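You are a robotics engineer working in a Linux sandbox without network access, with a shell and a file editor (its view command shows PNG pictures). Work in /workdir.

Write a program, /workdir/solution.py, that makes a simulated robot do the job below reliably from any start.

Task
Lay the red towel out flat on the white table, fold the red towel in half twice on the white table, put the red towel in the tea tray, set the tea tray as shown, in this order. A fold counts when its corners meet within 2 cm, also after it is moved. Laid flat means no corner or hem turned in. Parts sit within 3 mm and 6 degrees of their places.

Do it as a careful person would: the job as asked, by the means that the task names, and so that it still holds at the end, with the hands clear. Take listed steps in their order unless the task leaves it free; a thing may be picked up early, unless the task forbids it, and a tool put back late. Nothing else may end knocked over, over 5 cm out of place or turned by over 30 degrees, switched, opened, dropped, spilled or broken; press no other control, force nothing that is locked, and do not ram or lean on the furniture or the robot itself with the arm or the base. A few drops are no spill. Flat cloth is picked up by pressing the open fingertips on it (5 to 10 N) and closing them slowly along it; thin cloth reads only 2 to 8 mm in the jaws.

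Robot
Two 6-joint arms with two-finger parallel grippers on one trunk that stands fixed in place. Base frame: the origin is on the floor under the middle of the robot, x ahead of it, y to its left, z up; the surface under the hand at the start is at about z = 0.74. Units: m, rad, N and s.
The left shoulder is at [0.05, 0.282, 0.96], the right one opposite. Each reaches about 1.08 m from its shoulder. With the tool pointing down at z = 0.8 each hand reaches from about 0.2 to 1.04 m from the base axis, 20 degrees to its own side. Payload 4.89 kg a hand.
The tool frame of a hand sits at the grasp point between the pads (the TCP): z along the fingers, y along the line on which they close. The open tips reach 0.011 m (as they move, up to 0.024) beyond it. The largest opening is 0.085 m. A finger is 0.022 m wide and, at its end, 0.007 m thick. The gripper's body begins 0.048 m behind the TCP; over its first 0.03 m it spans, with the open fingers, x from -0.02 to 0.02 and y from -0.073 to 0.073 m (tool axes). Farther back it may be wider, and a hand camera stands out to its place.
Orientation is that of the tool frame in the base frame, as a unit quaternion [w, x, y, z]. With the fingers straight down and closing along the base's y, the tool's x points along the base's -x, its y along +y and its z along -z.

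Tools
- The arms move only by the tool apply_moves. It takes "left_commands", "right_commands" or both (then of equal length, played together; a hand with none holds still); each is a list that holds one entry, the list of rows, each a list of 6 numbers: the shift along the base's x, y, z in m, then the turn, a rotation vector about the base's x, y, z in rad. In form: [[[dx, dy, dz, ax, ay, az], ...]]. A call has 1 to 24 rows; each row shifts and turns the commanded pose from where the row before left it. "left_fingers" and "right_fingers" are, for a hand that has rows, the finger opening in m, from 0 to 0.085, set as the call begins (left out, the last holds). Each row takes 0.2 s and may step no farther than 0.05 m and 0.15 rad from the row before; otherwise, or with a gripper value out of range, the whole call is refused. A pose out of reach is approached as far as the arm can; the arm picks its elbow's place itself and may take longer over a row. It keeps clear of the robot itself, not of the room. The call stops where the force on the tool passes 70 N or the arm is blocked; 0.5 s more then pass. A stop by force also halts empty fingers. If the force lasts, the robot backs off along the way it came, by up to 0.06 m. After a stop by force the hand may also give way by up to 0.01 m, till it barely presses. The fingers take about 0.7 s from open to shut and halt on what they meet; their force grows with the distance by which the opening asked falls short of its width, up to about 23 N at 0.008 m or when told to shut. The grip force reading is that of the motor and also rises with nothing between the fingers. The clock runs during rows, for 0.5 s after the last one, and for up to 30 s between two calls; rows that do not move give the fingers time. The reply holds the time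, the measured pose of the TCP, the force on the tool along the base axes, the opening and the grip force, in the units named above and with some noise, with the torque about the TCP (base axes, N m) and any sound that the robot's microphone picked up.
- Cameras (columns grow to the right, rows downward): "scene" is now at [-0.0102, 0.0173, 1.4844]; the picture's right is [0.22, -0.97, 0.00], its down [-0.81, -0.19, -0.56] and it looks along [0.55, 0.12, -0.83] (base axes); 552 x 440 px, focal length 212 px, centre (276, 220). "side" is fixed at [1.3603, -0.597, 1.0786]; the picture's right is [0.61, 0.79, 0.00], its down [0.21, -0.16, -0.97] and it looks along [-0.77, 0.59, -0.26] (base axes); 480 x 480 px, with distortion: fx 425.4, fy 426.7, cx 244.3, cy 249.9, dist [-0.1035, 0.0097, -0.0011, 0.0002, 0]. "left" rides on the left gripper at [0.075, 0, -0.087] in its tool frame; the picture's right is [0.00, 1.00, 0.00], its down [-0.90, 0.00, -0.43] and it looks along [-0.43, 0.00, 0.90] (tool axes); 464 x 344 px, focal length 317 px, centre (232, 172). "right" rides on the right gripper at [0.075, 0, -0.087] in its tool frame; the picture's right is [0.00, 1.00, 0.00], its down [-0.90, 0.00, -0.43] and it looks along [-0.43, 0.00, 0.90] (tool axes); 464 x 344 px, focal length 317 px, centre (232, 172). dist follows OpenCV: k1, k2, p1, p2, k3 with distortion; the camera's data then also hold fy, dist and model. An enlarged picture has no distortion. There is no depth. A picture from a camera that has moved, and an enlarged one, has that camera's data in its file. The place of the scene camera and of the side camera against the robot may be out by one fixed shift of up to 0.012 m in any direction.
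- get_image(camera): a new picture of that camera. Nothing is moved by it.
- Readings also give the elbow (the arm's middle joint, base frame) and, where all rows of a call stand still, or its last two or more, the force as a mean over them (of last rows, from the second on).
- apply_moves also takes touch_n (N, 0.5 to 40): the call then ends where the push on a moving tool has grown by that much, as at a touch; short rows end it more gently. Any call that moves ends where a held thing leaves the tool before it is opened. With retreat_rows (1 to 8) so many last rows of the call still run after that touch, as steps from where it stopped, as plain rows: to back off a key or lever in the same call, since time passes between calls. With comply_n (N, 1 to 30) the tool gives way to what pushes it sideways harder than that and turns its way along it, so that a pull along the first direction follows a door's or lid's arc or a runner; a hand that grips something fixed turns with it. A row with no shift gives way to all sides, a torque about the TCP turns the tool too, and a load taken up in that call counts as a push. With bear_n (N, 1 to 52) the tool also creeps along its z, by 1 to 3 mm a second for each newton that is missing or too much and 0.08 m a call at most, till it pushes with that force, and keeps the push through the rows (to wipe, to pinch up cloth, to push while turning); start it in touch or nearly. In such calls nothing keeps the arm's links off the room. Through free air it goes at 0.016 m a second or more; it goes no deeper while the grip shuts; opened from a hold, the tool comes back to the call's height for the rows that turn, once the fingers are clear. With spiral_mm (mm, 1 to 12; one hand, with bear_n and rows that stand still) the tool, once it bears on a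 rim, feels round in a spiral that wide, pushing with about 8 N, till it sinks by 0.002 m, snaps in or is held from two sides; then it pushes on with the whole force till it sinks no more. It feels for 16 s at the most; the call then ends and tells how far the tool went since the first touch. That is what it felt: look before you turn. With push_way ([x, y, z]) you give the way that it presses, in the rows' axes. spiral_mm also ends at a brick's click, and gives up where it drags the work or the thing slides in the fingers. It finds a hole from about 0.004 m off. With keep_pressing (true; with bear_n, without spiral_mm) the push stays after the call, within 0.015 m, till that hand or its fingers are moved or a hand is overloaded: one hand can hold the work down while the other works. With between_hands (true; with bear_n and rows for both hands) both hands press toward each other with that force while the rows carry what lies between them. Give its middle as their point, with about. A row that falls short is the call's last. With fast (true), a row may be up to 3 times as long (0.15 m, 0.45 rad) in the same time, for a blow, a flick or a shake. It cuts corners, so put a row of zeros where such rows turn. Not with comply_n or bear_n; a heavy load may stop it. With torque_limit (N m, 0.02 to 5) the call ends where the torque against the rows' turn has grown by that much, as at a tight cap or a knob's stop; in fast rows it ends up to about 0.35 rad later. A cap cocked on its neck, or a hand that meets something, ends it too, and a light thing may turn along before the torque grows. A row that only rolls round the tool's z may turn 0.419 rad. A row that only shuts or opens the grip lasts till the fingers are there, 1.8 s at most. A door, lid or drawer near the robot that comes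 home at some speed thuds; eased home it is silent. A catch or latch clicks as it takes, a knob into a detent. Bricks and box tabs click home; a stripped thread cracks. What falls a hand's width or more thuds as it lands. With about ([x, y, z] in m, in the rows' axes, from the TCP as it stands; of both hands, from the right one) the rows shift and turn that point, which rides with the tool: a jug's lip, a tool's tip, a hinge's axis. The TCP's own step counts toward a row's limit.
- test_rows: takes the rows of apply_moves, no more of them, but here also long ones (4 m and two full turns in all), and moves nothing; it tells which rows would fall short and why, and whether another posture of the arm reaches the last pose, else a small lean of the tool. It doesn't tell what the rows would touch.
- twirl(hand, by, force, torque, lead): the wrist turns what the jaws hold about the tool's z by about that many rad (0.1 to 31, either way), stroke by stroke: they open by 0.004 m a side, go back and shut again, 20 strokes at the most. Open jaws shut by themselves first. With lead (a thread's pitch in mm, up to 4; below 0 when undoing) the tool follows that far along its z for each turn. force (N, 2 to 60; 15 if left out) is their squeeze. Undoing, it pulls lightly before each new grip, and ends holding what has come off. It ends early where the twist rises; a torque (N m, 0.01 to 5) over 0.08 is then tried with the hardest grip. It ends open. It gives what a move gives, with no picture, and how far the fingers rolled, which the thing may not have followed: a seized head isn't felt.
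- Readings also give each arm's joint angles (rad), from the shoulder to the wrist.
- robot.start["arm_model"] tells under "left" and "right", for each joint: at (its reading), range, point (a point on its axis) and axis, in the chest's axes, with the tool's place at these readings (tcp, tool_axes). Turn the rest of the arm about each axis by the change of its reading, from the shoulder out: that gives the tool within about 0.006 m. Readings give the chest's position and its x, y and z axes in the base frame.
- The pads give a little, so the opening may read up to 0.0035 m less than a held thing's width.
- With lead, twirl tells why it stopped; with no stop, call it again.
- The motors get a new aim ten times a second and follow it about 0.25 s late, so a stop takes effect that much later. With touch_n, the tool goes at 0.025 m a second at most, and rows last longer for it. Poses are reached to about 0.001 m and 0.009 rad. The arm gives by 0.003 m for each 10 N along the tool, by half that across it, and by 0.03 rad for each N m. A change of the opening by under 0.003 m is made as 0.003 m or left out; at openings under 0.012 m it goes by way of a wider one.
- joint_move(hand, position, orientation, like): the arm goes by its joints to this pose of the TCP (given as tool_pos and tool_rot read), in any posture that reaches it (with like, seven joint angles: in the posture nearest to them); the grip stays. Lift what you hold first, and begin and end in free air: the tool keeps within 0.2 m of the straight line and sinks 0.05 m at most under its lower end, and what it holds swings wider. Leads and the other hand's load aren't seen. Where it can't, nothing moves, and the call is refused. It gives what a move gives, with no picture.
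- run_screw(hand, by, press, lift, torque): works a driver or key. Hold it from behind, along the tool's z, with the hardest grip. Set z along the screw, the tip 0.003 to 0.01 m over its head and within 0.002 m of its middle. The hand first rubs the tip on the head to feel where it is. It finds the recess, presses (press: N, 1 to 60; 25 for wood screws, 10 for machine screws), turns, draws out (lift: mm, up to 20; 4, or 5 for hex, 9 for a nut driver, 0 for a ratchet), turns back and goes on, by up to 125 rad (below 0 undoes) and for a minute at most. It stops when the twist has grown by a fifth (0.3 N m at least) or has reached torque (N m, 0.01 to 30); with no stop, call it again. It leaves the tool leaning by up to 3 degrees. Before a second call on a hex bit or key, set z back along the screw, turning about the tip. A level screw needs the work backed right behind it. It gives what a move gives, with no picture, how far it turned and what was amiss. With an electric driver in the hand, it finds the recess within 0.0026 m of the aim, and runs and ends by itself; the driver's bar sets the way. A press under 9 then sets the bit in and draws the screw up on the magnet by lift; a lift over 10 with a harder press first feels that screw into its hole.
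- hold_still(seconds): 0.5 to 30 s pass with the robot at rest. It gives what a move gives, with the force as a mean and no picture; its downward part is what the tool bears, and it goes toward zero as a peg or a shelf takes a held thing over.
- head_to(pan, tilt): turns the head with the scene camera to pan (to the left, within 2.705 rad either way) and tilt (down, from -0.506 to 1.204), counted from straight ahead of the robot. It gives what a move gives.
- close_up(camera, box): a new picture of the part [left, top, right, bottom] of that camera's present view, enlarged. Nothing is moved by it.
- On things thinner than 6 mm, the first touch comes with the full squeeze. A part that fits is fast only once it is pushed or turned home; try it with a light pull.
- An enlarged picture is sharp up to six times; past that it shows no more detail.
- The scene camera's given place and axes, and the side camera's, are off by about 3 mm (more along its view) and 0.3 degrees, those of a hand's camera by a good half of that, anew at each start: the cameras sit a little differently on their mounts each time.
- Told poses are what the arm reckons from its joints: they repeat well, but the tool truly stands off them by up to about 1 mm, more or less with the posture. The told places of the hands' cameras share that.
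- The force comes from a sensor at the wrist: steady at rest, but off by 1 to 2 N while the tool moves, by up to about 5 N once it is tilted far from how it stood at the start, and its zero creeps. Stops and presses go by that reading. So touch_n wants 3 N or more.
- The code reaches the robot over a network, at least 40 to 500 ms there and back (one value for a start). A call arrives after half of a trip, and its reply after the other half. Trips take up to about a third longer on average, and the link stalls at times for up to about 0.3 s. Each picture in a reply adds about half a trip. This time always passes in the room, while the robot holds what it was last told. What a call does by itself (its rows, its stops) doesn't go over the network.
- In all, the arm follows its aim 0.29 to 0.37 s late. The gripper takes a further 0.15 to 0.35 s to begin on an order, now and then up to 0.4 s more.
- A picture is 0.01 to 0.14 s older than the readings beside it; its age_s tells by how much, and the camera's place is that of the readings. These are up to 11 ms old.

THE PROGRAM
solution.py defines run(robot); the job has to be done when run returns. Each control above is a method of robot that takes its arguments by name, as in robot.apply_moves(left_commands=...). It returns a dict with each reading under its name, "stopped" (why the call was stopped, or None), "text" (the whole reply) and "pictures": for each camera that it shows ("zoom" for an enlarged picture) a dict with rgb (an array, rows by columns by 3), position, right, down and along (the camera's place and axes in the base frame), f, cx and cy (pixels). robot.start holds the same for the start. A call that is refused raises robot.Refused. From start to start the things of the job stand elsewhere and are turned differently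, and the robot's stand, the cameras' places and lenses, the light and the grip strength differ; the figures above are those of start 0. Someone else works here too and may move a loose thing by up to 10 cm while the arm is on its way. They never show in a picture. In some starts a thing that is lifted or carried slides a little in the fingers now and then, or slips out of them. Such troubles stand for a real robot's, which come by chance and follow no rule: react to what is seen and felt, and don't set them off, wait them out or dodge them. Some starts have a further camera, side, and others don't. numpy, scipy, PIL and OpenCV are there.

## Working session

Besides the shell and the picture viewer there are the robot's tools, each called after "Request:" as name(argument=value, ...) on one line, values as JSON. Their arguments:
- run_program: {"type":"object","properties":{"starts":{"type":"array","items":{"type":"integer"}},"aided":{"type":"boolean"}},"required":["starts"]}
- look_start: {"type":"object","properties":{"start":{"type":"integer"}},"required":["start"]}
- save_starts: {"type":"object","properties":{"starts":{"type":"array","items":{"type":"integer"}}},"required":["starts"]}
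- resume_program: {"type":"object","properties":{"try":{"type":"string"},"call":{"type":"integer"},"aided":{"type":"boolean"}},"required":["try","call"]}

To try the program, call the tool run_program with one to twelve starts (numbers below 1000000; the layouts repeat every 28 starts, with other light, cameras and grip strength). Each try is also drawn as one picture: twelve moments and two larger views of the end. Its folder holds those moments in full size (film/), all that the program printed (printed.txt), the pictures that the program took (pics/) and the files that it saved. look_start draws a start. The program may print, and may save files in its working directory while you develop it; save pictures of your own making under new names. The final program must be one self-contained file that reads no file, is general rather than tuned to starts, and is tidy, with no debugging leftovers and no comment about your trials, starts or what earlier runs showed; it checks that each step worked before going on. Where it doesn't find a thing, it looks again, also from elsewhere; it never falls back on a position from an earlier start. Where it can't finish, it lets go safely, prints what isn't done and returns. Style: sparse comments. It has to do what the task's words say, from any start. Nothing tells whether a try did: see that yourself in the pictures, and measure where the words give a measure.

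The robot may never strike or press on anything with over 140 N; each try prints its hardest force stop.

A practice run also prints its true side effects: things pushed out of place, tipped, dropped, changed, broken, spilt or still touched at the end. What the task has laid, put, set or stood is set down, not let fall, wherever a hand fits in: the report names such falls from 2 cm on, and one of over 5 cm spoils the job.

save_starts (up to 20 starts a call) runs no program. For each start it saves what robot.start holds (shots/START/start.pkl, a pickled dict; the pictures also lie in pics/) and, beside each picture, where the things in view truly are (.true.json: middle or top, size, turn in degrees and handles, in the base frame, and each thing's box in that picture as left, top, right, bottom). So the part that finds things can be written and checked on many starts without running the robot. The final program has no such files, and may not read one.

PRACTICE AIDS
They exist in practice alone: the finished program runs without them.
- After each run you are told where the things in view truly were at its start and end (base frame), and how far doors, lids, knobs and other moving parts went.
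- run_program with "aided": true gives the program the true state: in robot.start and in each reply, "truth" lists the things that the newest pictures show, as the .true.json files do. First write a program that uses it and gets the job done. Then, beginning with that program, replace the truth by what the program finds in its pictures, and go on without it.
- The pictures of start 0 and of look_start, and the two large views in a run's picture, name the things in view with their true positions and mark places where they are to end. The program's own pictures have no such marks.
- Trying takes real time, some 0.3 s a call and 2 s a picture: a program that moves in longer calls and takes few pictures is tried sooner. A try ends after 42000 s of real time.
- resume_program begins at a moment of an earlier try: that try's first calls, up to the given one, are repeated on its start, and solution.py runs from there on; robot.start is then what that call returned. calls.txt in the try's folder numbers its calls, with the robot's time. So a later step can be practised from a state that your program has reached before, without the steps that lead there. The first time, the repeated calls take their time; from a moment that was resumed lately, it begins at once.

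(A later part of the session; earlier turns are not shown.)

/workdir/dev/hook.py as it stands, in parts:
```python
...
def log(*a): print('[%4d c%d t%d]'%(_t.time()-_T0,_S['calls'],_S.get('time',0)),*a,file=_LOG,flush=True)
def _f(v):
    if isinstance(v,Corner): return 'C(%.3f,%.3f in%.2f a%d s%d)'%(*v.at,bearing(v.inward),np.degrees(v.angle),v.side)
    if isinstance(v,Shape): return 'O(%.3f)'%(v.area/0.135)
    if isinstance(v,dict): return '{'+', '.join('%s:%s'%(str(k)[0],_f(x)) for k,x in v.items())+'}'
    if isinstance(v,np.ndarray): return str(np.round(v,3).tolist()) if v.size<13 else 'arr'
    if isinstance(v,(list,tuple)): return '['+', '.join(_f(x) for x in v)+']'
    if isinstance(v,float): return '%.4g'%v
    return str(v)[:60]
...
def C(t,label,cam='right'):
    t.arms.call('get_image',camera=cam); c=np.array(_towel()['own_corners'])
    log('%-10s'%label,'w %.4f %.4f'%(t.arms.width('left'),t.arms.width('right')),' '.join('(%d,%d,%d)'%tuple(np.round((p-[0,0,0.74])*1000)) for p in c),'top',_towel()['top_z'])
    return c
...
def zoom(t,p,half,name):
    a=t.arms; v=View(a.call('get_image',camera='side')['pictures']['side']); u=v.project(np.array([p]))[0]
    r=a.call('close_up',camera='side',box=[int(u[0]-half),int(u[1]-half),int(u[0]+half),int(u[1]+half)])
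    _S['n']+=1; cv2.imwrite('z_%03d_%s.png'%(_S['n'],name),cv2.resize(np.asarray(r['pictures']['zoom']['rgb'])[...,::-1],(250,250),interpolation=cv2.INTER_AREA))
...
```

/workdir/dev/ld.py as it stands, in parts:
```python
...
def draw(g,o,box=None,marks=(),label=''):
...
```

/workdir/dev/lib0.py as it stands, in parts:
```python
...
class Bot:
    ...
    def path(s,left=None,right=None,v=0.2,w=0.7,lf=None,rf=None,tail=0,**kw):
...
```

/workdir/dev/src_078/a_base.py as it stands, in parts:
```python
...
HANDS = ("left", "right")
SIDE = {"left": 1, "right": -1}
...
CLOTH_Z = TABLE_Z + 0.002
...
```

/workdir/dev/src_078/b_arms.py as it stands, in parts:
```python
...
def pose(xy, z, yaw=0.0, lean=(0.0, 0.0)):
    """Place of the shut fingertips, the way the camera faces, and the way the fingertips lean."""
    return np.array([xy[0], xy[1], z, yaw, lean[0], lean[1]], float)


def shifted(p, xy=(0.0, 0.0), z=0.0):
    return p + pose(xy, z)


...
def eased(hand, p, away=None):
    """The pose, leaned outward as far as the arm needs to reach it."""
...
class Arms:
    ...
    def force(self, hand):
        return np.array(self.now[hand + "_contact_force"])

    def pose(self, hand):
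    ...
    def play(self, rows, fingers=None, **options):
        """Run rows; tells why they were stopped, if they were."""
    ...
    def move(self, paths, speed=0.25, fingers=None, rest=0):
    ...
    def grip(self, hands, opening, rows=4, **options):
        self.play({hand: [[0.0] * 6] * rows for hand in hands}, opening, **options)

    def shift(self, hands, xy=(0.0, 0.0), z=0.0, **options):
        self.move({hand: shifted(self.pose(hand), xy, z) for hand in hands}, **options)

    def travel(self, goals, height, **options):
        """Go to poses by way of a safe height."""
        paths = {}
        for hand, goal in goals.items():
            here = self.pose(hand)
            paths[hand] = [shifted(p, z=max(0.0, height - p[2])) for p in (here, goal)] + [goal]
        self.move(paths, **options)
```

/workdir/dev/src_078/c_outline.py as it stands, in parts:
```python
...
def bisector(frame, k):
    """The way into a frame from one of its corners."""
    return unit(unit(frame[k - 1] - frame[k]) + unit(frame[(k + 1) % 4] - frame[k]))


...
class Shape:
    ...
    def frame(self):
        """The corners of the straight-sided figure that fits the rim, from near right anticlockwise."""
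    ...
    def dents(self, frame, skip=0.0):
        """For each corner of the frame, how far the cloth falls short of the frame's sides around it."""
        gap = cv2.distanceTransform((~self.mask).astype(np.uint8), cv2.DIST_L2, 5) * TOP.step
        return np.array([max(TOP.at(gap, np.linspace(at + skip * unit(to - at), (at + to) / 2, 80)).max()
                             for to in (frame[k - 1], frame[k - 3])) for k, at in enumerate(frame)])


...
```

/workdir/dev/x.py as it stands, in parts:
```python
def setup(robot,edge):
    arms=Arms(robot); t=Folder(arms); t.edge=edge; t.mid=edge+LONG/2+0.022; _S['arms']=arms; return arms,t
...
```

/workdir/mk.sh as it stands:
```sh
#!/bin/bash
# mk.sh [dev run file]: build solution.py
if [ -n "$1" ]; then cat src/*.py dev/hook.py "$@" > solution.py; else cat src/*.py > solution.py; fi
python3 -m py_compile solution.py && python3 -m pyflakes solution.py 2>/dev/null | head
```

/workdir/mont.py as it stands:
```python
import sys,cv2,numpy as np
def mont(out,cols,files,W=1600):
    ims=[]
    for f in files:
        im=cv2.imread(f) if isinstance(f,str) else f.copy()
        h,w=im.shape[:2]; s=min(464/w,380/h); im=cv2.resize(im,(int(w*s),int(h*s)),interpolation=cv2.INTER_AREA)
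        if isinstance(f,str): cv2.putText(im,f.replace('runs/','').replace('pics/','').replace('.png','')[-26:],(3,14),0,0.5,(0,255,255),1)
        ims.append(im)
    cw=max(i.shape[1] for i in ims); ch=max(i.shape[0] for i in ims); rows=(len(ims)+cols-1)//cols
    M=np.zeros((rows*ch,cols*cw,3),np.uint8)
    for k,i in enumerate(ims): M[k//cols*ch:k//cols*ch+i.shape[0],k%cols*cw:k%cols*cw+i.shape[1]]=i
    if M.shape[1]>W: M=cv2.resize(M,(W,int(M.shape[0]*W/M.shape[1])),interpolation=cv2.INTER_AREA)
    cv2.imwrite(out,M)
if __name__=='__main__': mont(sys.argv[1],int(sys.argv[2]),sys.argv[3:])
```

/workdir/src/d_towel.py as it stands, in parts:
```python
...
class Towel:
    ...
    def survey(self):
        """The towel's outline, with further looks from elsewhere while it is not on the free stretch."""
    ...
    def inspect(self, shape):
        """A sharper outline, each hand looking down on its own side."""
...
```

Request:
run_program(starts=[168,169,170,171])

```text
start 168: the program ran to its end; ended at 1255 s after 543 calls; force stops 0; side effects: none; picture: runs/082_start168/film.png
truly, at the start (base frame, m): red towel middle [0.93, -0.049, 0.768], its own corners [[0.955, -0.044, 0.741], [1.036, -0.049, 0.741], [0.87, -0.022, 0.755], [0.772, -0.105, 0.743]], 17% lying open; white table top [0.87, 0.085, 0.74], turned 0.0 degrees; tea tray top [0.395, -0.138, 0.744], turned 0.0 degrees; glass holder middle [0.287, 0.107, 0.755], turned 26.0 degrees; gold-rimmed tea glass middle [0.281, 0.184, 0.78], turned -85.0 degrees; glass holder middle [0.367, 0.111, 0.755], turned -7.0 degrees; gold-rimmed tea glass middle [0.378, 0.196, 0.78], turned -30.0 degrees; glass holder middle [0.515, 0.098, 0.755], turned 3.0 degrees; gold-rimmed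 tea glass middle [0.469, 0.184, 0.78], turned 67.0 degrees; sugar shaker middle [0.591, 0.19, 0.772], turned -4.0 degrees; tea tray leaflet middle [0.44, 0.344, 0.873], turned 0.0 degrees; upholstery button middle [0.52, 0.5, 0.806], turned 90.0 degrees; button press lever middle [0.375, 0.582, 1.125], turned to -0.0 degrees (shut 0.0, open 80.0); button press ram middle [0.36, 0.55, 0.896], slid to 0.0 (shut 0.0, open 0.042); upholstery button middle [0.52, 0.545, 0.806], turned 90.0 degrees; tea tray middle [0.395, -0.095, 0.752], turned 0.0 degrees
truly, at the end (base frame, m): red towel middle [0.889, -0.023, 0.743], its own corners [[0.743, -0.252, 0.741], [0.968, -0.241, 0.754], [0.97, 0.202, 0.75], [0.758, 0.188, 0.752]], 83% lying open; white table top [0.87, 0.085, 0.74], turned 0.0 degrees; tea tray top [0.395, -0.138, 0.744], turned 0.0 degrees; glass holder middle [0.287, 0.107, 0.755], turned 26.0 degrees; gold-rimmed tea glass middle [0.281, 0.184, 0.78], turned -85.0 degrees; glass holder middle [0.367, 0.111, 0.755], turned -7.0 degrees; gold-rimmed tea glass middle [0.378, 0.196, 0.78], turned -30.0 degrees; glass holder middle [0.515, 0.098, 0.755], turned 3.0 degrees; gold-rimmed tea glass middle [0.469, 0.184, 0.78], turned 67.0 degrees; sugar shaker middle [0.591, 0.19, 0.772], turned -4.0 degrees; purple t-shirt middle [1.346, -0.089, 0.79], its own corners (two of the hem, then the upper outer ends) [[1.304, 0.069, 0.788], [1.396, 0.067, 0.789], [1.447, -0.036, 0.789], [1.246, -0.032, 0.789]], the middle of its top edge [1.35, 0.094, 0.781], 29% lying open
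truly, parts that move: button press lever turns from 0 (shut) to 80 (open) degrees: -0 at the start, -0 to -0 on the way, -0 at the end; button press ram slides from 0 (shut) to 42 (open) mm: 0 at the start, 0 to 0 on the way, 0 at the end
Trying again: there is no room for the hand at a corner
Stopped: the towel does not lie flat
Not done: lay the towel flat, fold it twice, put it in the tray, set the tray

start 169: the program ran to its end; ended at 621 s after 295 calls; force stops 0; side effects: none; picture: runs/082_start169/film.png
truly, at the start (base frame, m): red towel middle [0.93, -0.049, 0.768], its own corners [[0.955, -0.044, 0.741], [1.036, -0.049, 0.741], [0.87, -0.022, 0.755], [0.772, -0.105, 0.743]], 17% lying open; white table top [0.87, 0.085, 0.74], turned 0.0 degrees; tea tray top [0.395, -0.138, 0.744], turned 0.0 degrees; glass holder middle [0.262, 0.101, 0.755], turned 26.0 degrees; gold-rimmed tea glass middle [0.239, 0.189, 0.78], turned -7.0 degrees; glass holder middle [0.365, 0.111, 0.755], turned 13.0 degrees; gold-rimmed tea glass middle [0.326, 0.189, 0.78], turned -16.0 degrees; glass holder middle [0.444, 0.099, 0.755], turned 1.0 degrees; gold-rimmed tea glass middle [0.447, 0.189, 0.78], turned 50.0 degrees; sugar shaker middle [0.519, 0.099, 0.772], turned -3.0 degrees; hex nut middle [0.686, 0.508, 0.809], turned 93.0 degrees; hex nut middle [0.642, 0.51, 0.809], turned 89.0 degrees; hex nut middle [0.64, 0.543, 0.809], turned 90.0 degrees; hex nut middle [0.686, 0.545, 0.809], turned 92.0 degrees; tea tray leaflet middle [0.44, 0.344, 0.873], turned 0.0 degrees; fixings tray middle [0.66, 0.57, 0.82], turned 90.0 degrees
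truly, at the end (base frame, m): red towel middle [0.411, -0.133, 0.748], its own corners [[0.305, -0.057, 0.746], [0.308, -0.06, 0.745], [0.303, -0.051, 0.75], [0.303, -0.051, 0.748]], 27% lying open; white table top [0.87, 0.085, 0.74], turned 0.0 degrees; tea tray top [0.395, -0.138, 0.744], turned 0.0 degrees; glass holder middle [0.291, 0.006, 0.759], turned 54.0 degrees; gold-rimmed tea glass middle [0.421, 0.007, 0.789], turned -18.0 degrees; glass holder middle [0.356, 0.005, 0.759], turned 30.0 degrees; gold-rimmed tea glass middle [0.291, 0.007, 0.789], turned -16.0 degrees; glass holder middle [0.421, 0.006, 0.759], turned -41.0 degrees; gold-rimmed tea glass middle [0.357, 0.005, 0.789], turned 51.0 degrees; sugar shaker middle [0.493, 0.005, 0.776], turned -3.0 degrees; tea tray middle [0.395, -0.095, 0.752], turned 0.0 degrees; tea tray leaflet middle [0.44, 0.344, 0.873], turned 0.0 degrees
truly, parts that move: button press lever turns from 0 (shut) to 80 (open) degrees: -0 at the start, -0 to -0 on the way, -0 at the end
Done.

start 170: the program ran to its end; ended at 714 s after 337 calls; force stops 0; side effects: none; picture: runs/082_start170/film.png
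truly, at the start (base frame, m): red towel middle [0.93, -0.099, 0.768], its own corners [[0.955, -0.094, 0.741], [1.036, -0.099, 0.741], [0.87, -0.072, 0.755], [0.772, -0.155, 0.743]], 17% lying open; white table top [0.87, 0.035, 0.74], turned 0.0 degrees; tea tray top [0.395, -0.188, 0.744], turned 0.0 degrees; glass holder middle [0.251, 0.057, 0.755], turned -169.0 degrees; gold-rimmed tea glass middle [0.256, 0.137, 0.78], turned 135.0 degrees; glass holder middle [0.344, 0.059, 0.755], turned -13.0 degrees; gold-rimmed tea glass middle [0.34, 0.137, 0.78], turned -141.0 degrees; glass holder middle [0.415, 0.14, 0.755], turned -179.0 degrees; gold-rimmed tea glass middle [0.523, 0.148, 0.78], turned -92.0 degrees; sugar shaker middle [0.516, 0.071, 0.772], turned 171.0 degrees; tea tray leaflet middle [0.44, 0.298, 0.873], turned -1.0 degrees; upholstery button middle [0.52, 0.45, 0.806], turned 90.0 degrees; hex nut middle [0.642, 0.46, 0.809], turned 89.0 degrees; hex nut middle [0.686, 0.458, 0.809], turned 93.0 degrees; button press lever middle [0.375, 0.532, 1.125], turned to -0.0 degrees (shut 0.0, open 80.0); hex nut middle [0.64, 0.493, 0.809], turned 90.0 degrees
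truly, at the end (base frame, m): red towel middle [0.402, -0.181, 0.747], its own corners [[0.293, -0.106, 0.746], [0.298, -0.108, 0.745], [0.295, -0.101, 0.75], [0.294, -0.103, 0.748]], 27% lying open; white table top [0.87, 0.035, 0.74], turned 0.0 degrees; tea tray top [0.393, -0.188, 0.744], turned -1.0 degrees; glass holder middle [0.289, -0.042, 0.759], turned 144.0 degrees; gold-rimmed tea glass middle [0.289, -0.042, 0.789], turned 121.0 degrees; glass holder middle [0.42, -0.045, 0.759], turned -16.0 degrees; gold-rimmed tea glass middle [0.355, -0.043, 0.789], turned -142.0 degrees; glass holder middle [0.356, -0.043, 0.759], turned 180.0 degrees; gold-rimmed tea glass middle [0.421, -0.044, 0.789], turned -127.0 degrees; sugar shaker middle [0.493, -0.047, 0.776], turned 170.0 degrees; tea tray middle [0.394, -0.145, 0.752], turned -1.0 degrees; tea tray leaflet middle [0.44, 0.298, 0.873], turned -1.0 degrees; fixings tray middle [0.66, 0.52, 0.82], turned 90.0 degrees; hex nut middle [0.641, 0.532, 0.809], turned 91.0 degrees
truly, parts that move: button press lever turns from 0 (shut) to 80 (open) degrees: -0 at the start, -0 to -0 on the way, -0 at the end; button press ram slides from 0 (shut) to 42 (open) mm: 0 at the start, 0 to 0 on the way, 0 at the end
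Trying again: the glass holder is not where it was
Trying again: the glass holder did not go into its place
Done.

start 171: the program ran to its end; ended at 689 s after 342 calls; force stops 0; side effects: none; picture: runs/082_start171/film.png
truly, at the start (base frame, m): red towel middle [0.93, -0.049, 0.768], its own corners [[0.955, -0.044, 0.741], [1.036, -0.049, 0.741], [0.87, -0.022, 0.755], [0.772, -0.105, 0.743]], 17% lying open; white table top [0.87, 0.085, 0.74], turned 0.0 degrees; tea tray top [0.395, -0.138, 0.744], turned 0.0 degrees; glass holder middle [0.258, 0.108, 0.755], turned 6.0 degrees; gold-rimmed tea glass middle [0.267, 0.186, 0.78], turned 19.0 degrees; glass holder middle [0.345, 0.126, 0.755], turned -89.0 degrees; gold-rimmed tea glass middle [0.366, 0.192, 0.78], turned 1.0 degrees; glass holder middle [0.462, 0.113, 0.755], turned -5.0 degrees; gold-rimmed tea glass middle [0.496, 0.181, 0.78], turned -5.0 degrees; sugar shaker middle [0.633, 0.188, 0.772], turned 1.0 degrees; hex nut middle [0.686, 0.508, 0.809], turned 93.0 degrees; hex nut middle [0.686, 0.545, 0.809], turned 92.0 degrees; tea tray leaflet middle [0.435, 0.338, 0.873], turned -1.0 degrees; hex nut middle [0.64, 0.543, 0.809], turned 90.0 degrees; upholstery button middle [0.52, 0.5, 0.806], turned 90.0 degrees; fixings tray middle [0.66, 0.57, 0.82], turned 90.0 degrees
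truly, at the end (base frame, m): red towel middle [0.399, -0.129, 0.747], its own corners [[0.292, -0.055, 0.746], [0.296, -0.052, 0.745], [0.292, -0.052, 0.749], [0.292, -0.052, 0.748]], 25% lying open; white table top [0.87, 0.085, 0.74], turned 0.0 degrees; tea tray top [0.395, -0.138, 0.744], turned 0.0 degrees; glass holder middle [0.29, 0.006, 0.759], turned -40.0 degrees; gold-rimmed tea glass middle [0.29, 0.006, 0.789], turned 8.0 degrees; glass holder middle [0.355, 0.007, 0.759], turned 179.0 degrees; gold-rimmed tea glass middle [0.355, 0.007, 0.789], turned 1.0 degrees; glass holder middle [0.421, 0.004, 0.759], turned -37.0 degrees; gold-rimmed tea glass middle [0.421, 0.005, 0.789], turned -6.0 degrees; sugar shaker middle [0.494, 0.005, 0.776], turned 1.0 degrees; tea tray middle [0.395, -0.095, 0.752], turned 0.0 degrees; tea tray leaflet middle [0.435, 0.338, 0.873], turned -1.0 degrees; hex nut middle [0.64, 0.543, 0.809], turned 90.0 degrees
truly, parts that move: button press lever turns from 0 (shut) to 80 (open) degrees: -0 at the start, -0 to -0 on the way, -0 at the end
Done.
```

View /workdir/runs/082_start168/film.png

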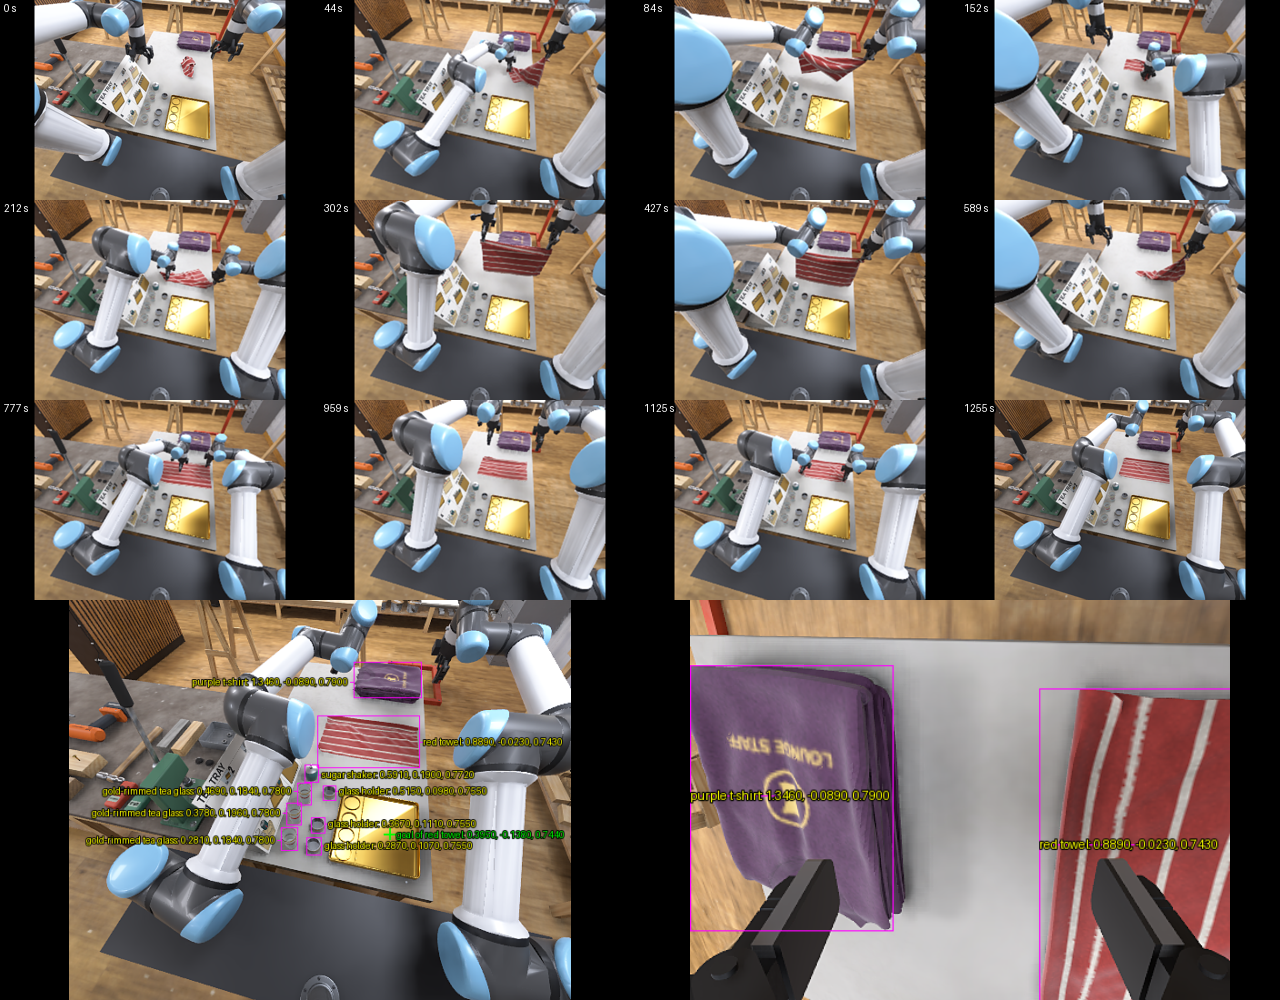

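```bash
cd /workdir; ls runs/082_start168 runs/082_start168/pics | head -30; ls runs/082_start168/pics | wc -l; head -5 runs/082_start168/calls.txt; cat dev/sv.py; cat om.sh; cat dev/wl.py
```

```text
runs/082_start168:
calls.txt
film
film.png
pics
printed.txt
solution.py

runs/082_start168/pics:
000_left.json
000_left.png
000_right.json
000_right.png
000_scene.json
000_scene.png
000_side.json
000_side.png
002_right.json
002_right.png
004_right.json
004_right.png
007_right.json
007_right.png
018_left.json
018_left.png
020_left.json
020_left.png
034_left.json
034_left.png
037_left.json
268
1 2.2 s apply_moves
2 2.3 s get_image
3 4.3 s apply_moves
4 4.4 s get_image
5 7.7 s apply_moves
# sv.py run cols from to : montage of the outlines on which decisions were made
import sys,re,glob,cv2,numpy as np,os
d=glob.glob('runs/'+sys.argv[1])[0]; cols=int(sys.argv[2]); lo,hi=int(sys.argv[3]),int(sys.argv[4])
fs=sorted(glob.glob(d+'/o_*.png')); L=open(d+'/log.txt').read().splitlines()
t0=os.path.getmtime(fs[0]); ev=[]
for l in L:
    m=re.match(r'\[ *(\d+) c(\d+) t\d+\] (LAY \w+|> open_out|> iron O\S+ \d|< left_view|> fetch)',l)
    if m: ev.append((int(m[1]),int(m[2]),re.sub(r' O\S+','',m[3])))
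first=int(re.match(r'\[ *(\d+)',next(l for l in L if '< survey' in l))[1])
ts=np.array([os.path.getmtime(f)-t0+first for f in fs]); ims=[]; used={}
for t,c,name in ev:
    if not lo<=c<=hi: continue
    k=int(np.searchsorted(ts,t+1.0))-1
    if k in used: used[k].append(name); continue
    used[k]=[name]
for k,names in used.items():
    im=cv2.resize(cv2.imread(fs[k]),(264,200),interpolation=cv2.INTER_AREA); cv2.putText(im,','.join(n.split(' ',1)[1] for n in names),(3,194),0,0.45,(255,0,0),1); ims.append(im)
while len(ims)%cols: ims.append(np.zeros_like(ims[0]))
cv2.imwrite('v/m1.png',np.vstack([np.hstack(ims[i:i+cols]) for i in range(0,len(ims),cols)])); print(len(used))
#!/bin/bash
# om.sh cols files... : montage of small outline drawings
python3 - "$@" <<'PY'
import sys,cv2,numpy as np,re
cols=int(sys.argv[1]); ims=[]
for f in sys.argv[2:]:
    im=cv2.imread(f)
    if im.shape[0]>260: s=250/im.shape[0]; im=cv2.resize(im,None,fx=s,fy=s,interpolation=cv2.INTER_AREA)
    b=np.zeros((250,336,3),np.uint8); im=im[:250,:336]; b[:im.shape[0],:im.shape[1]]=im
    cv2.putText(b,re.sub(r'runs/|pics/|start|\.png','',f),(3,244),0,0.45,(0,255,255),1); ims.append(b)
while len(ims)%cols: ims.append(np.zeros_like(ims[0]))
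cv2.imwrite('v/m1.png',np.vstack([np.hstack(ims[i:i+cols]) for i in range(0,len(ims),cols)]))
PY
import sys,re,glob
for d in sorted(glob.glob('runs/'+sys.argv[1])):
    out=[]
    for l in open(d+'/log.txt'):
        m=re.search(r'< pinch \[(.*)\] w ([\d.]+) ([\d.]+)',l)
        if m: out.append('/'.join('%d'%round(float(x)*1e4) if float(x)<0.02 else '-' for x in m.groups()[1:]))
        m=re.search(r'< stretch ([\d.]+)',l)
        if m: out.append('s%d'%(float(m[1])*1000))
        m=re.search(r'< survey O\(([\d.]+)\)',l)
        if m: out.append('=%d|'%(float(m[1])*100))
        m=re.search(r'LAY (\w)|> (o)pen_out|> lay_(d)iag|> (i)ron|(FOLD)|> (l)et_go',l)
        if m: out.append({'o':'OPEN'}.get(m[2]) or next(g for g in m.groups() if g).upper())
    print(d[-3:],' '.join(out).replace('| ','|'))
```

```bash
cd /workdir; ls -la --time-style=full-iso runs/082_start16[89]/{solution.py,film.png} runs/082_start17[01]/{solution.py,film.png}; cat dev/ld.py; cat runs/082_start168/pics/002_right.json; echo; sed -n 1,80p runs/082_start168/calls.txt | awk '{printf "%s:%s ",$1,substr($4,1,1)}'
```

```text
-rw-r--r-- 1 agent agent 1641664 1970-01-01 00:00:00.000000000 +0000 runs/082_start168/film.png
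-rw-r--r-- 1 agent agent   66911 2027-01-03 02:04:37.747862646 +0000 runs/082_start168/solution.py
-rw-r--r-- 1 agent agent 1601288 1970-01-01 00:00:00.000000000 +0000 runs/082_start169/film.png
-rw-r--r-- 1 agent agent   66911 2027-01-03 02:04:37.503234921 +0000 runs/082_start169/solution.py
-rw-r--r-- 1 agent agent 1625651 1970-01-01 00:00:00.000000000 +0000 runs/082_start170/film.png
-rw-r--r-- 1 agent agent   66911 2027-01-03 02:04:37.602453032 +0000 runs/082_start170/solution.py
-rw-r--r-- 1 agent agent 1623232 1970-01-01 00:00:00.000000000 +0000 runs/082_start171/film.png
-rw-r--r-- 1 agent agent   66911 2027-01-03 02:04:37.377032941 +0000 runs/082_start171/solution.py
import json,glob,cv2,numpy as np,sys
sys.path.insert(0,'/workdir')
from mont import mont
def pic(f):
    j=json.load(open(f[:-4]+'.json')); j['rgb']=cv2.imread(f)[...,::-1]; return j
def src(*names):
    g={}
    for f in sorted(glob.glob('/workdir/src/*.py')):
        if not names or any(n in f for n in names): exec(compile(open(f).read(),f,'exec'),g)
    return g
def truth(n):
    T={}
    for f in glob.glob('/workdir/shots/%d/pics/*.true.json'%(n%28)):
        j=json.load(open(f)); j=j['things'] if isinstance(j,dict) else j
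        for t in j: T[t['name']+str(t.get('centre'))]=t
    return list(T.values())
def draw(g,o,box=None,marks=(),label=''):
    TOP=g['TOP']; P=TOP.points(0.742); im=np.zeros(P.shape,np.uint8)
    for v in o.views:
        s=v.sees(P); im[s]=np.clip(v.sample(v.rgb,P)[s][:,::-1],0,255)
    im[tuple(o.cells.T)]=(0,255,0)
    c=lambda p:tuple(int(round(a)) for a in ((np.array(p[:2])-TOP.low)/TOP.step)[::-1])
    for k in o.corners():
        cv2.line(im,c(k.at),c(k.at+0.028*k.inward),(255,0,0),2); cv2.putText(im,'%d'%np.degrees(k.angle),c(k.at),0,0.5,(255,0,0),1)
    for m in marks: cv2.circle(im,c(m),4,(0,0,0),1)
    (a,b),(d,e)=c(box[0] if box else (0.62,-0.35)),c(box[1] if box else (1.1,0.27))
    im=np.ascontiguousarray(im[b:e,a:d][::-1,::-1]); cv2.putText(im,label,(3,16),0,0.6,(0,255,255),2)
    return im
{"position": [0.5546, -0.06, 1.2336], "right": [0.0025, 1.0, 0.0002], "down": [0.7984, -0.002, 0.6022], "along": [0.6022, -0.0013, -0.7984], "f": 317.3, "cx": 232.0, "cy": 172.0, "age_s": 0.017}
1:a 2:g 3:a 4:g 5:a 6:g 7:a 8:a 9:a 10:a 11:a 12:a 13:a 14:g 15:a 16:g 17:a 18:a 19:a 20:a 21:a 22:a 23:a 24:a 25:a 26:g 27:a 28:g 29:a 30:a 31:a 32:a 33:a 34:a 35:a 36:a 37:a 38:a 39:a 40:g 41:a 42:g 43:g 44:a 45:a 46:a 47:a 48:a 49:a 50:a 51:g 52:a 53:a 54:a 55:a 56:g 57:a 58:g 59:a 60:a 61:a 62:a 63:a 64:a 65:a 66:g 67:a 68:g 69:a 70:a 71:a 72:a 73:a 74:a 75:a 76:a 77:a 78:g 79:a 80:g 
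```

```bash
cd /workdir; cat > dev/un.py <<'E'
# un.py run [from to] : montage of surveys of an unaided run
import sys; sys.path.insert(0,'dev'); from ld import *
g=src(); d=glob.glob('runs/'+sys.argv[1])[0]; ims=[]
lo,hi=(int(a) for a in sys.argv[2:4]) if len(sys.argv)>2 else (0,99)
k=0
for f in sorted(glob.glob(d+'/pics/*_right.png')):
    p=pic(f)
    if abs(p['position'][2]-1.2336)<0.003 and abs(p['position'][0]-0.5546)<0.01:
        k+=1
        if not lo<=k<=hi: continue
        o=g['Outline']([g['View'](p)]); im=draw(g,o,label='%d %s %.2f'%(k,f[-13:-10],o.area/0.455/0.312))
        ims.append(cv2.resize(im,(240,186),interpolation=cv2.INTER_AREA))
cols=6
while len(ims)%cols: ims.append(np.zeros_like(ims[0]))
cv2.imwrite('v/m1.png',np.vstack([np.hstack(ims[i:i+cols]) for i in range(0,len(ims),cols)]))
E
time python3 dev/un.py 082_start168
```

```text
real	0m13.369s
user	0m13.016s
sys	0m0.807s
```

View /workdir/v/m1.png

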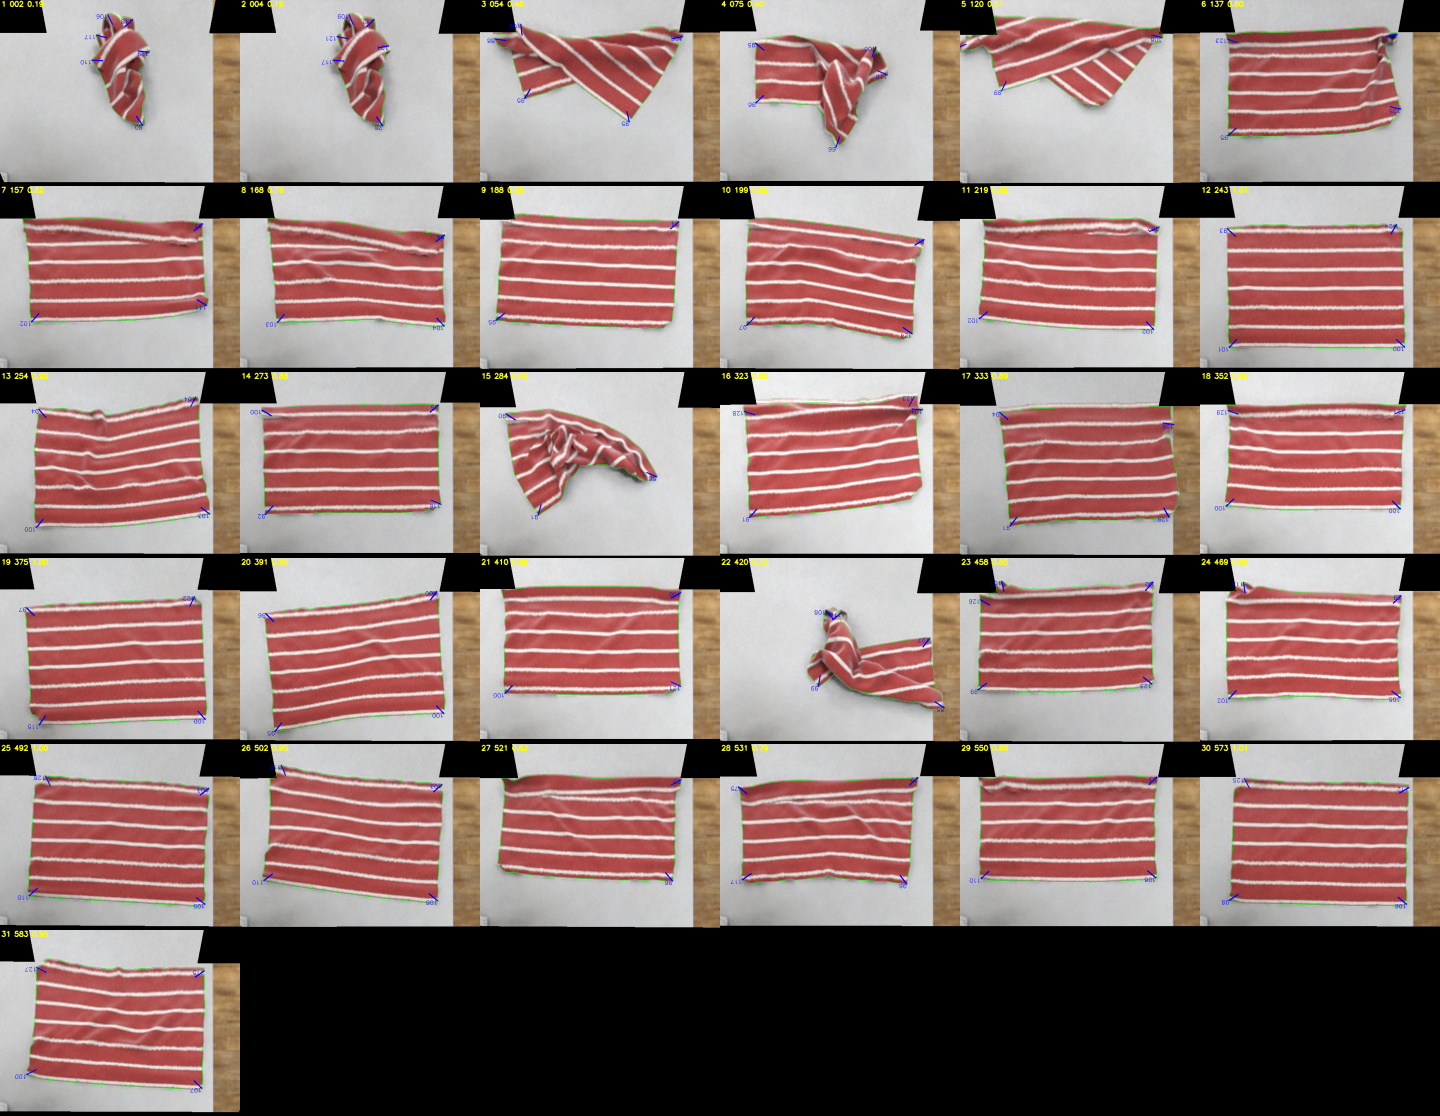

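```bash
cd /workdir; cat > dev/un2.py <<'E'
import sys; sys.path.insert(0,'dev'); from ld import *
g=src(); d=glob.glob('runs/'+sys.argv[1])[0]; ims=[]
fs=sorted(glob.glob(d+'/pics/*_right.png')+glob.glob(d+'/pics/*_left.png'))[2:]
k=0
for i,f in enumerate(fs):
    p=pic(f)
    if 'right' in f and abs(p['position'][2]-1.2336)<0.003 and abs(p['position'][0]-0.5546)<0.01:
        k+=1
        if k not in map(int,sys.argv[2:]): continue
        o=g['Outline']([g['View'](pic(x)) for x in fs[i:i+3]]); fr=o.frame()
        print(k,'call',[l.split()[0] for l in open(d+'/calls.txt') if 'get_image' in l][i],(g['sides'](fr)*1000).round(),(o.dents(fr)*1000).round(),(o.dents(fr,0.045)*1000).round())
        row=[cv2.resize(draw(g,o,(c-0.05,c+0.05)),(160,160),interpolation=cv2.INTER_CUBIC) for c in fr[[2,1,3,0]]]
        ims.append(np.hstack(row))
cv2.imwrite('v/m1.png',np.vstack([np.hstack(ims[i:i+2]) for i in range(0,len(ims),2)]))
E
python3 dev/un2.py 082_start168 12 13 19 20 25 26 30 31
```

```text
12 call 203 [315. 450. 310. 452.] [ 2. 14.  2.  4.] [2. 1. 1. 3.]
13 call 213 [294. 413. 300. 449.] [ 9. 14. 14. 11.] [ 8. 14. 14.  7.]
19 call 327 [309. 451. 309. 449.] [ 4. 15.  2. 17.] [4. 2. 2. 4.]
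20 call 342 [300. 446. 294. 438.] [8. 4. 2. 8.] [8. 2. 2. 8.]
25 call 438 [310. 446. 309. 449.] [ 4.  4. 20.  6.] [4. 4. 2. 3.]
26 call 448 [305. 442. 293. 443.] [ 4.  3. 11.  3.] [2. 3. 3. 3.]
30 call 516 [313. 449. 314. 449.] [ 3.  2. 19.  4.] [3. 2. 2. 3.]
31 call 526 [307. 428. 296. 445.] [3. 7. 6. 6.] [3. 7. 6. 3.]
```

View /workdir/v/m1.png

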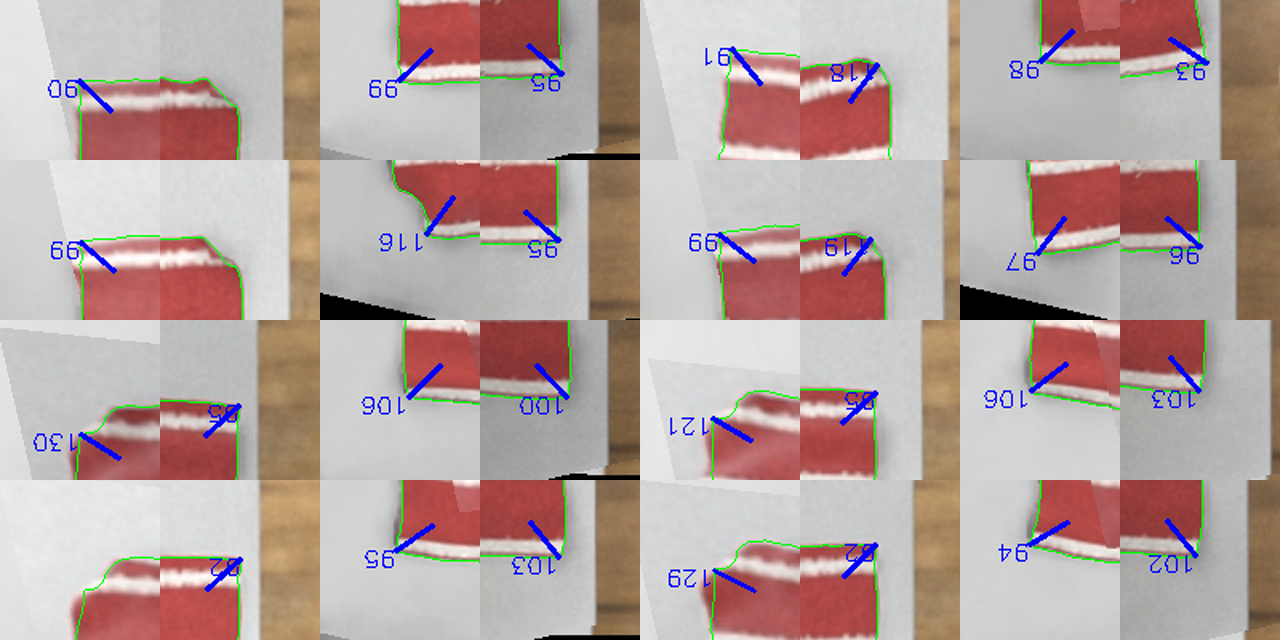

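```bash
cd /workdir; cat dev/x.py; cat > dev/p.py <<'E'
def iron2(t,shape,k,lift,press=True):
    arms, frame = t.arms, shape.frame()
    holder, wiper = HANDS if k < 2 else HANDS[::-1]
    inward, inset = bisector(frame, k), 0.048
    lean = (0.5 * (k == 2), 0.4 * (wiper == "left"))
    spots = {holder: pose(frame[k] + (0.36 if k==2 else 0.3) * inward, CLOTH_Z + 0.006, -SIDE[holder] * np.pi / 2),
             wiper: shifted(eased(wiper, pose(frame[k] - 0.012 * inward, CLOTH_Z + 0.006, -SIDE[wiper] * np.pi / 2, lean)), inset * inward)}
    arms.travel({hand: shifted(p, z=0.03) for hand, p in spots.items()}, 0.86, fingers=0.0)
    arms.move(spots, 0.08)
    arms.grip(HANDS, 0.0, 6, bear_n=5)
    log('pressed',_f(arms.pose(wiper)),_f(arms.pose(holder)),_f(arms.force(wiper)),_f(arms.force(holder)))
    arms.play({wiper: [[0, 0, lift, 0, 0, 0],[0]*6]})
    zoom(t,[*frame[k],0.75],22,'a')
    for i in range(3):
        arms.play({wiper:[[*(-inward * (inset-0.012) / 6), 0, 0, 0, 0]] * 2})
        log('  F',_f(arms.force(wiper)),_f(arms.force(holder)),_f(arms.pose(wiper)[2]))
        zoom(t,[*frame[k],0.75],22,'b%d'%i); C(t,'sweep')
    if press: arms.grip([wiper],0.0,4,bear_n=6)
    arms.shift(HANDS, z=0.07)
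    zoom(t,[*frame[k],0.75],22,'c')
def run(robot):
    t=setup(robot,-0.281)
    s=t.inspect(t.survey()); C(t,'start')
    zoom(t,[*s.frame()[1],0.75],22,'s')
    iron2(t,s,1,0.0045)
    s=t.inspect(t.survey()); C(t,'end')
E
./mk.sh dev/x.py dev/p.py
```

```text
def setup(robot,edge):
    arms=Arms(robot); t=Folder(arms); t.edge=edge; t.mid=edge+LONG/2+0.022; _S['arms']=arms; return arms,t
_ZV={}
def zm(t,cam,p,half,name,size=330):
    a=t.arms
    if cam not in _ZV: _ZV[cam]=View(a.call('get_image',camera=cam)['pictures'][cam])
    v=_ZV[cam]; u=v.project(np.array([p]))[0]; h=half*v.f/dist(p,v.origin)
    r=a.call('close_up',camera=cam,box=[int(u[0]-h),int(u[1]-0.75*h),int(u[0]+h),int(u[1]+0.75*h)])
    im=cv2.resize(np.asarray(r['pictures']['zoom']['rgb'])[...,::-1],(size,int(size*0.75)),interpolation=cv2.INTER_AREA)
    _S['n']+=1; cv2.imwrite('z_%03d_%s.png'%(_S['n'],name),im); log('zm',name,_cs())
```

Request:
resume_program(try="082_start168", call=203, aided=true)

```text
start 168: the program crashed; ended at 488 s after 0 calls; force stops 0; side effects: none; picture: runs/083_start168/film.png
truly, at the start (base frame, m): red towel middle [0.93, -0.049, 0.768], its own corners [[0.955, -0.044, 0.741], [1.036, -0.049, 0.741], [0.87, -0.022, 0.755], [0.772, -0.105, 0.743]], 17% lying open; white table top [0.87, 0.085, 0.74], turned 0.0 degrees; tea tray top [0.395, -0.138, 0.744], turned 0.0 degrees; glass holder middle [0.287, 0.107, 0.755], turned 26.0 degrees; gold-rimmed tea glass middle [0.281, 0.184, 0.78], turned -85.0 degrees; glass holder middle [0.367, 0.111, 0.755], turned -7.0 degrees; gold-rimmed tea glass middle [0.378, 0.196, 0.78], turned -30.0 degrees; glass holder middle [0.515, 0.098, 0.755], turned 3.0 degrees; gold-rimmed tea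 glass middle [0.469, 0.184, 0.78], turned 67.0 degrees; sugar shaker middle [0.591, 0.19, 0.772], turned -4.0 degrees; tea tray leaflet middle [0.44, 0.344, 0.873], turned 0.0 degrees; upholstery button middle [0.52, 0.5, 0.806], turned 90.0 degrees; button press lever middle [0.375, 0.582, 1.125], turned to -0.0 degrees (shut 0.0, open 80.0); button press ram middle [0.36, 0.55, 0.896], slid to 0.0 (shut 0.0, open 0.042); upholstery button middle [0.52, 0.545, 0.806], turned 90.0 degrees; tea tray middle [0.395, -0.095, 0.752], turned 0.0 degrees
truly, at the end (base frame, m): red towel middle [0.836, -0.032, 0.741], its own corners [[0.993, 0.197, 0.741], [0.681, 0.193, 0.741], [0.68, -0.262, 0.741], [0.978, -0.239, 0.753]], 100% lying open; white table top [0.87, 0.085, 0.74], turned 0.0 degrees; tea tray top [0.395, -0.138, 0.744], turned 0.0 degrees; glass holder middle [0.287, 0.107, 0.755], turned 26.0 degrees; gold-rimmed tea glass middle [0.281, 0.184, 0.78], turned -85.0 degrees; glass holder middle [0.367, 0.111, 0.755], turned -7.0 degrees; gold-rimmed tea glass middle [0.378, 0.196, 0.78], turned -30.0 degrees; glass holder middle [0.515, 0.098, 0.755], turned 3.0 degrees; gold-rimmed tea glass middle [0.469, 0.184, 0.78], turned 67.0 degrees; sugar shaker middle [0.591, 0.19, 0.772], turned -4.0 degrees; tea tray leaflet middle [0.44, 0.344, 0.873], turned 0.0 degrees; button press lever middle [0.375, 0.582, 1.125], turned to -0.0 degrees (shut 0.0, open 80.0); upholstery button middle [0.52, 0.5, 0.806], turned 90.0 degrees; hex nut middle [0.64, 0.543, 0.809], turned 90.0 degrees; upholstery button middle [0.52, 0.545, 0.806], turned 90.0 degrees; button press ram middle [0.36, 0.55, 0.896], slid to 0.0 (shut 0.0, open 0.042)
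truly, parts that move: button press lever turns from 0 (shut) to 80 (open) degrees: -0 at the start, -0 to -0 on the way, -0 at the end; button press ram slides from 0 (shut) to 42 (open) mm: 0 at the start, 0 to 0 on the way, 0 at the end
Traceback (most recent call last):
  File "solution.py", line 1603, in run
    s=t.inspect(t.survey()); C(t,'start')
      ^^^^^^^^^
AttributeError: 'tuple' object has no attribute 'inspect'
```

```bash
cd /workdir; sed -i 's/    t=setup(robot,-0.281)/    arms,t=setup(robot,-0.281)/; s/zoom(t,\[\*frame\[k\],0.75\],22,/zm(t,"side",[*frame[k],0.75],0.05,/; s/zoom(t,\[\*s.frame()\[1\],0.75\],22,/zm(t,"side",[*s.frame()[1],0.75],0.05,/' dev/p.py; ./mk.sh dev/x.py dev/p.py
```

```text
(no output)
```

Request:
resume_program(try="082_start168", call=203, aided=true)

```text
start 168: the program ran to its end; ended at 520 s after 31 calls; force stops 0; side effects: none; picture: runs/084_start168/film.png
truly, at the start (base frame, m): red towel middle [0.93, -0.049, 0.768], its own corners [[0.955, -0.044, 0.741], [1.036, -0.049, 0.741], [0.87, -0.022, 0.755], [0.772, -0.105, 0.743]], 17% lying open; white table top [0.87, 0.085, 0.74], turned 0.0 degrees; tea tray top [0.395, -0.138, 0.744], turned 0.0 degrees; glass holder middle [0.287, 0.107, 0.755], turned 26.0 degrees; gold-rimmed tea glass middle [0.281, 0.184, 0.78], turned -85.0 degrees; glass holder middle [0.367, 0.111, 0.755], turned -7.0 degrees; gold-rimmed tea glass middle [0.378, 0.196, 0.78], turned -30.0 degrees; glass holder middle [0.515, 0.098, 0.755], turned 3.0 degrees; gold-rimmed tea glass middle [0.469, 0.184, 0.78], turned 67.0 degrees; sugar shaker middle [0.591, 0.19, 0.772], turned -4.0 degrees; tea tray leaflet middle [0.44, 0.344, 0.873], turned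 0.0 degrees; upholstery button middle [0.52, 0.5, 0.806], turned 90.0 degrees; button press lever middle [0.375, 0.582, 1.125], turned to -0.0 degrees (shut 0.0, open 80.0); button press ram middle [0.36, 0.55, 0.896], slid to 0.0 (shut 0.0, open 0.042); upholstery button middle [0.52, 0.545, 0.806], turned 90.0 degrees; tea tray middle [0.395, -0.095, 0.752], turned 0.0 degrees
truly, at the end (base frame, m): red towel middle [0.849, -0.046, 0.742], its own corners [[1.001, 0.182, 0.741], [0.691, 0.178, 0.741], [0.7, -0.277, 0.741], [0.998, -0.256, 0.76]], 99% lying open; white table top [0.87, 0.085, 0.74], turned 0.0 degrees; tea tray top [0.395, -0.138, 0.744], turned 0.0 degrees; glass holder middle [0.287, 0.107, 0.755], turned 26.0 degrees; gold-rimmed tea glass middle [0.281, 0.184, 0.78], turned -85.0 degrees; glass holder middle [0.367, 0.111, 0.755], turned -7.0 degrees; gold-rimmed tea glass middle [0.378, 0.196, 0.78], turned -30.0 degrees; glass holder middle [0.515, 0.098, 0.755], turned 3.0 degrees; gold-rimmed tea glass middle [0.469, 0.184, 0.78], turned 67.0 degrees; sugar shaker middle [0.591, 0.19, 0.772], turned -4.0 degrees
truly, parts that move: button press lever turns from 0 (shut) to 80 (open) degrees: -0 at the start, -0 to -0 on the way, -0 at the end; button press ram slides from 0 (shut) to 42 (open) mm: 0 at the start, 0 to 0 on the way, 0 at the end
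```

```bash
cd /workdir; d=$(ls -d runs/* | tail -1); cut -c1-220 $d/log.txt; ./om.sh 3 $d/z_*.png
```

```text
[   1 c2 t489] < survey O(1.064)  TRUE [[0.993, 0.197, 0.741], [0.681, 0.193, 0.741], [0.68, -0.262, 0.741], [0.978, -0.239, 0.753]] sides [312, 455, 299, 436] top 0.753 open 1.0
[   6 c5 t493] < inspect O(1.047)  TRUE [[0.993, 0.197, 0.741], [0.681, 0.193, 0.741], [0.68, -0.262, 0.741], [0.978, -0.239, 0.753]] sides [312, 455, 299, 436] top 0.753 open 1.0
[   6 c5 t493] ST [314, 450, 311, 453] [2, 12, 2, 3] in [0, 7, 0, 1] z [1, 13, 1, 1] d [299, 436, 312, 455] G
[   6 c6 t493] start      w 0.0848 0.0848 (993,197,1) (681,193,1) (680,-262,1) (978,-239,13) top 0.753
[   7 c8 t493] zm s (993,197,1) (681,193,1) (680,-262,1) (978,-239,13)
[  16 c11 t502] pressed [0.966, -0.229, 0.742, 1.571, 0.18, 0.03] [0.777, -0.044, 0.74, -1.564, 0.007, 0.001] [-0.2, -0.1, 5.2] [-0.7, 0.9, 4.1]
[  21 c13 t503] zm a (993,197,1) (681,193,1) (680,-262,1) (977,-239,12)
[  25 c14 t504]   F [-0.1, 0.3, 0.0] [-1.0, 1.0, 4.0] 0.7435
[  25 c15 t504] zm b0 (993,197,1) (681,193,1) (680,-262,1) (983,-247,16)
[  26 c16 t504] sweep      w 0.0000 0.0000 (993,197,1) (681,193,1) (680,-262,1) (983,-247,16) top 0.756
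[  31 c17 t506]   F [-0.9, 0.3, 0.1] [-0.9, 1.1, 4.4] 0.7434
[  31 c18 t506] zm b1 (993,197,1) (681,193,1) (680,-262,1) (994,-257,10)
[  32 c19 t506] sweep      w 0.0000 0.0000 (993,197,1) (681,193,1) (680,-262,1) (994,-257,10) top 0.75
[  36 c20 t507]   F [-0.2, 1.0, 0.8] [-0.5, 0.6, 4.3] 0.7433
[  36 c21 t507] zm b2 (995,192,1) (684,192,1) (687,-264,1) (1002,-266,8)
[  37 c22 t507] sweep      w 0.0000 0.0000 (995,192,1) (684,192,1) (687,-264,1) (1002,-266,8) top 0.748
[  45 c25 t510] zm c (1001,182,1) (691,178,1) (700,-277,1) (998,-256,20)
[  49 c27 t514] < survey O(1.050)  TRUE [[1.001, 0.182, 0.741], [0.691, 0.178, 0.741], [0.7, -0.277, 0.741], [0.998, -0.256, 0.76]] sides [310, 455, 299, 438] top 0.76 open 0.99
[  53 c30 t519] < inspect O(1.035)  TRUE [[1.001, 0.182, 0.741], [0.691, 0.178, 0.741], [0.7, -0.277, 0.741], [0.998, -0.256, 0.76]] sides [310, 455, 299, 438] top 0.76 open 0.99
[  53 c30 t519] ST [309, 446, 310, 450] [3, 3, 1, 2] in [0, 7, 0, 1] z [1, 20, 1, 1] d [299, 438, 310, 455] FLAT
[  54 c31 t519] end        w 0.0851 0.0848 (1001,182,1) (691,178,1) (700,-277,1) (998,-256,20) top 0.76
```

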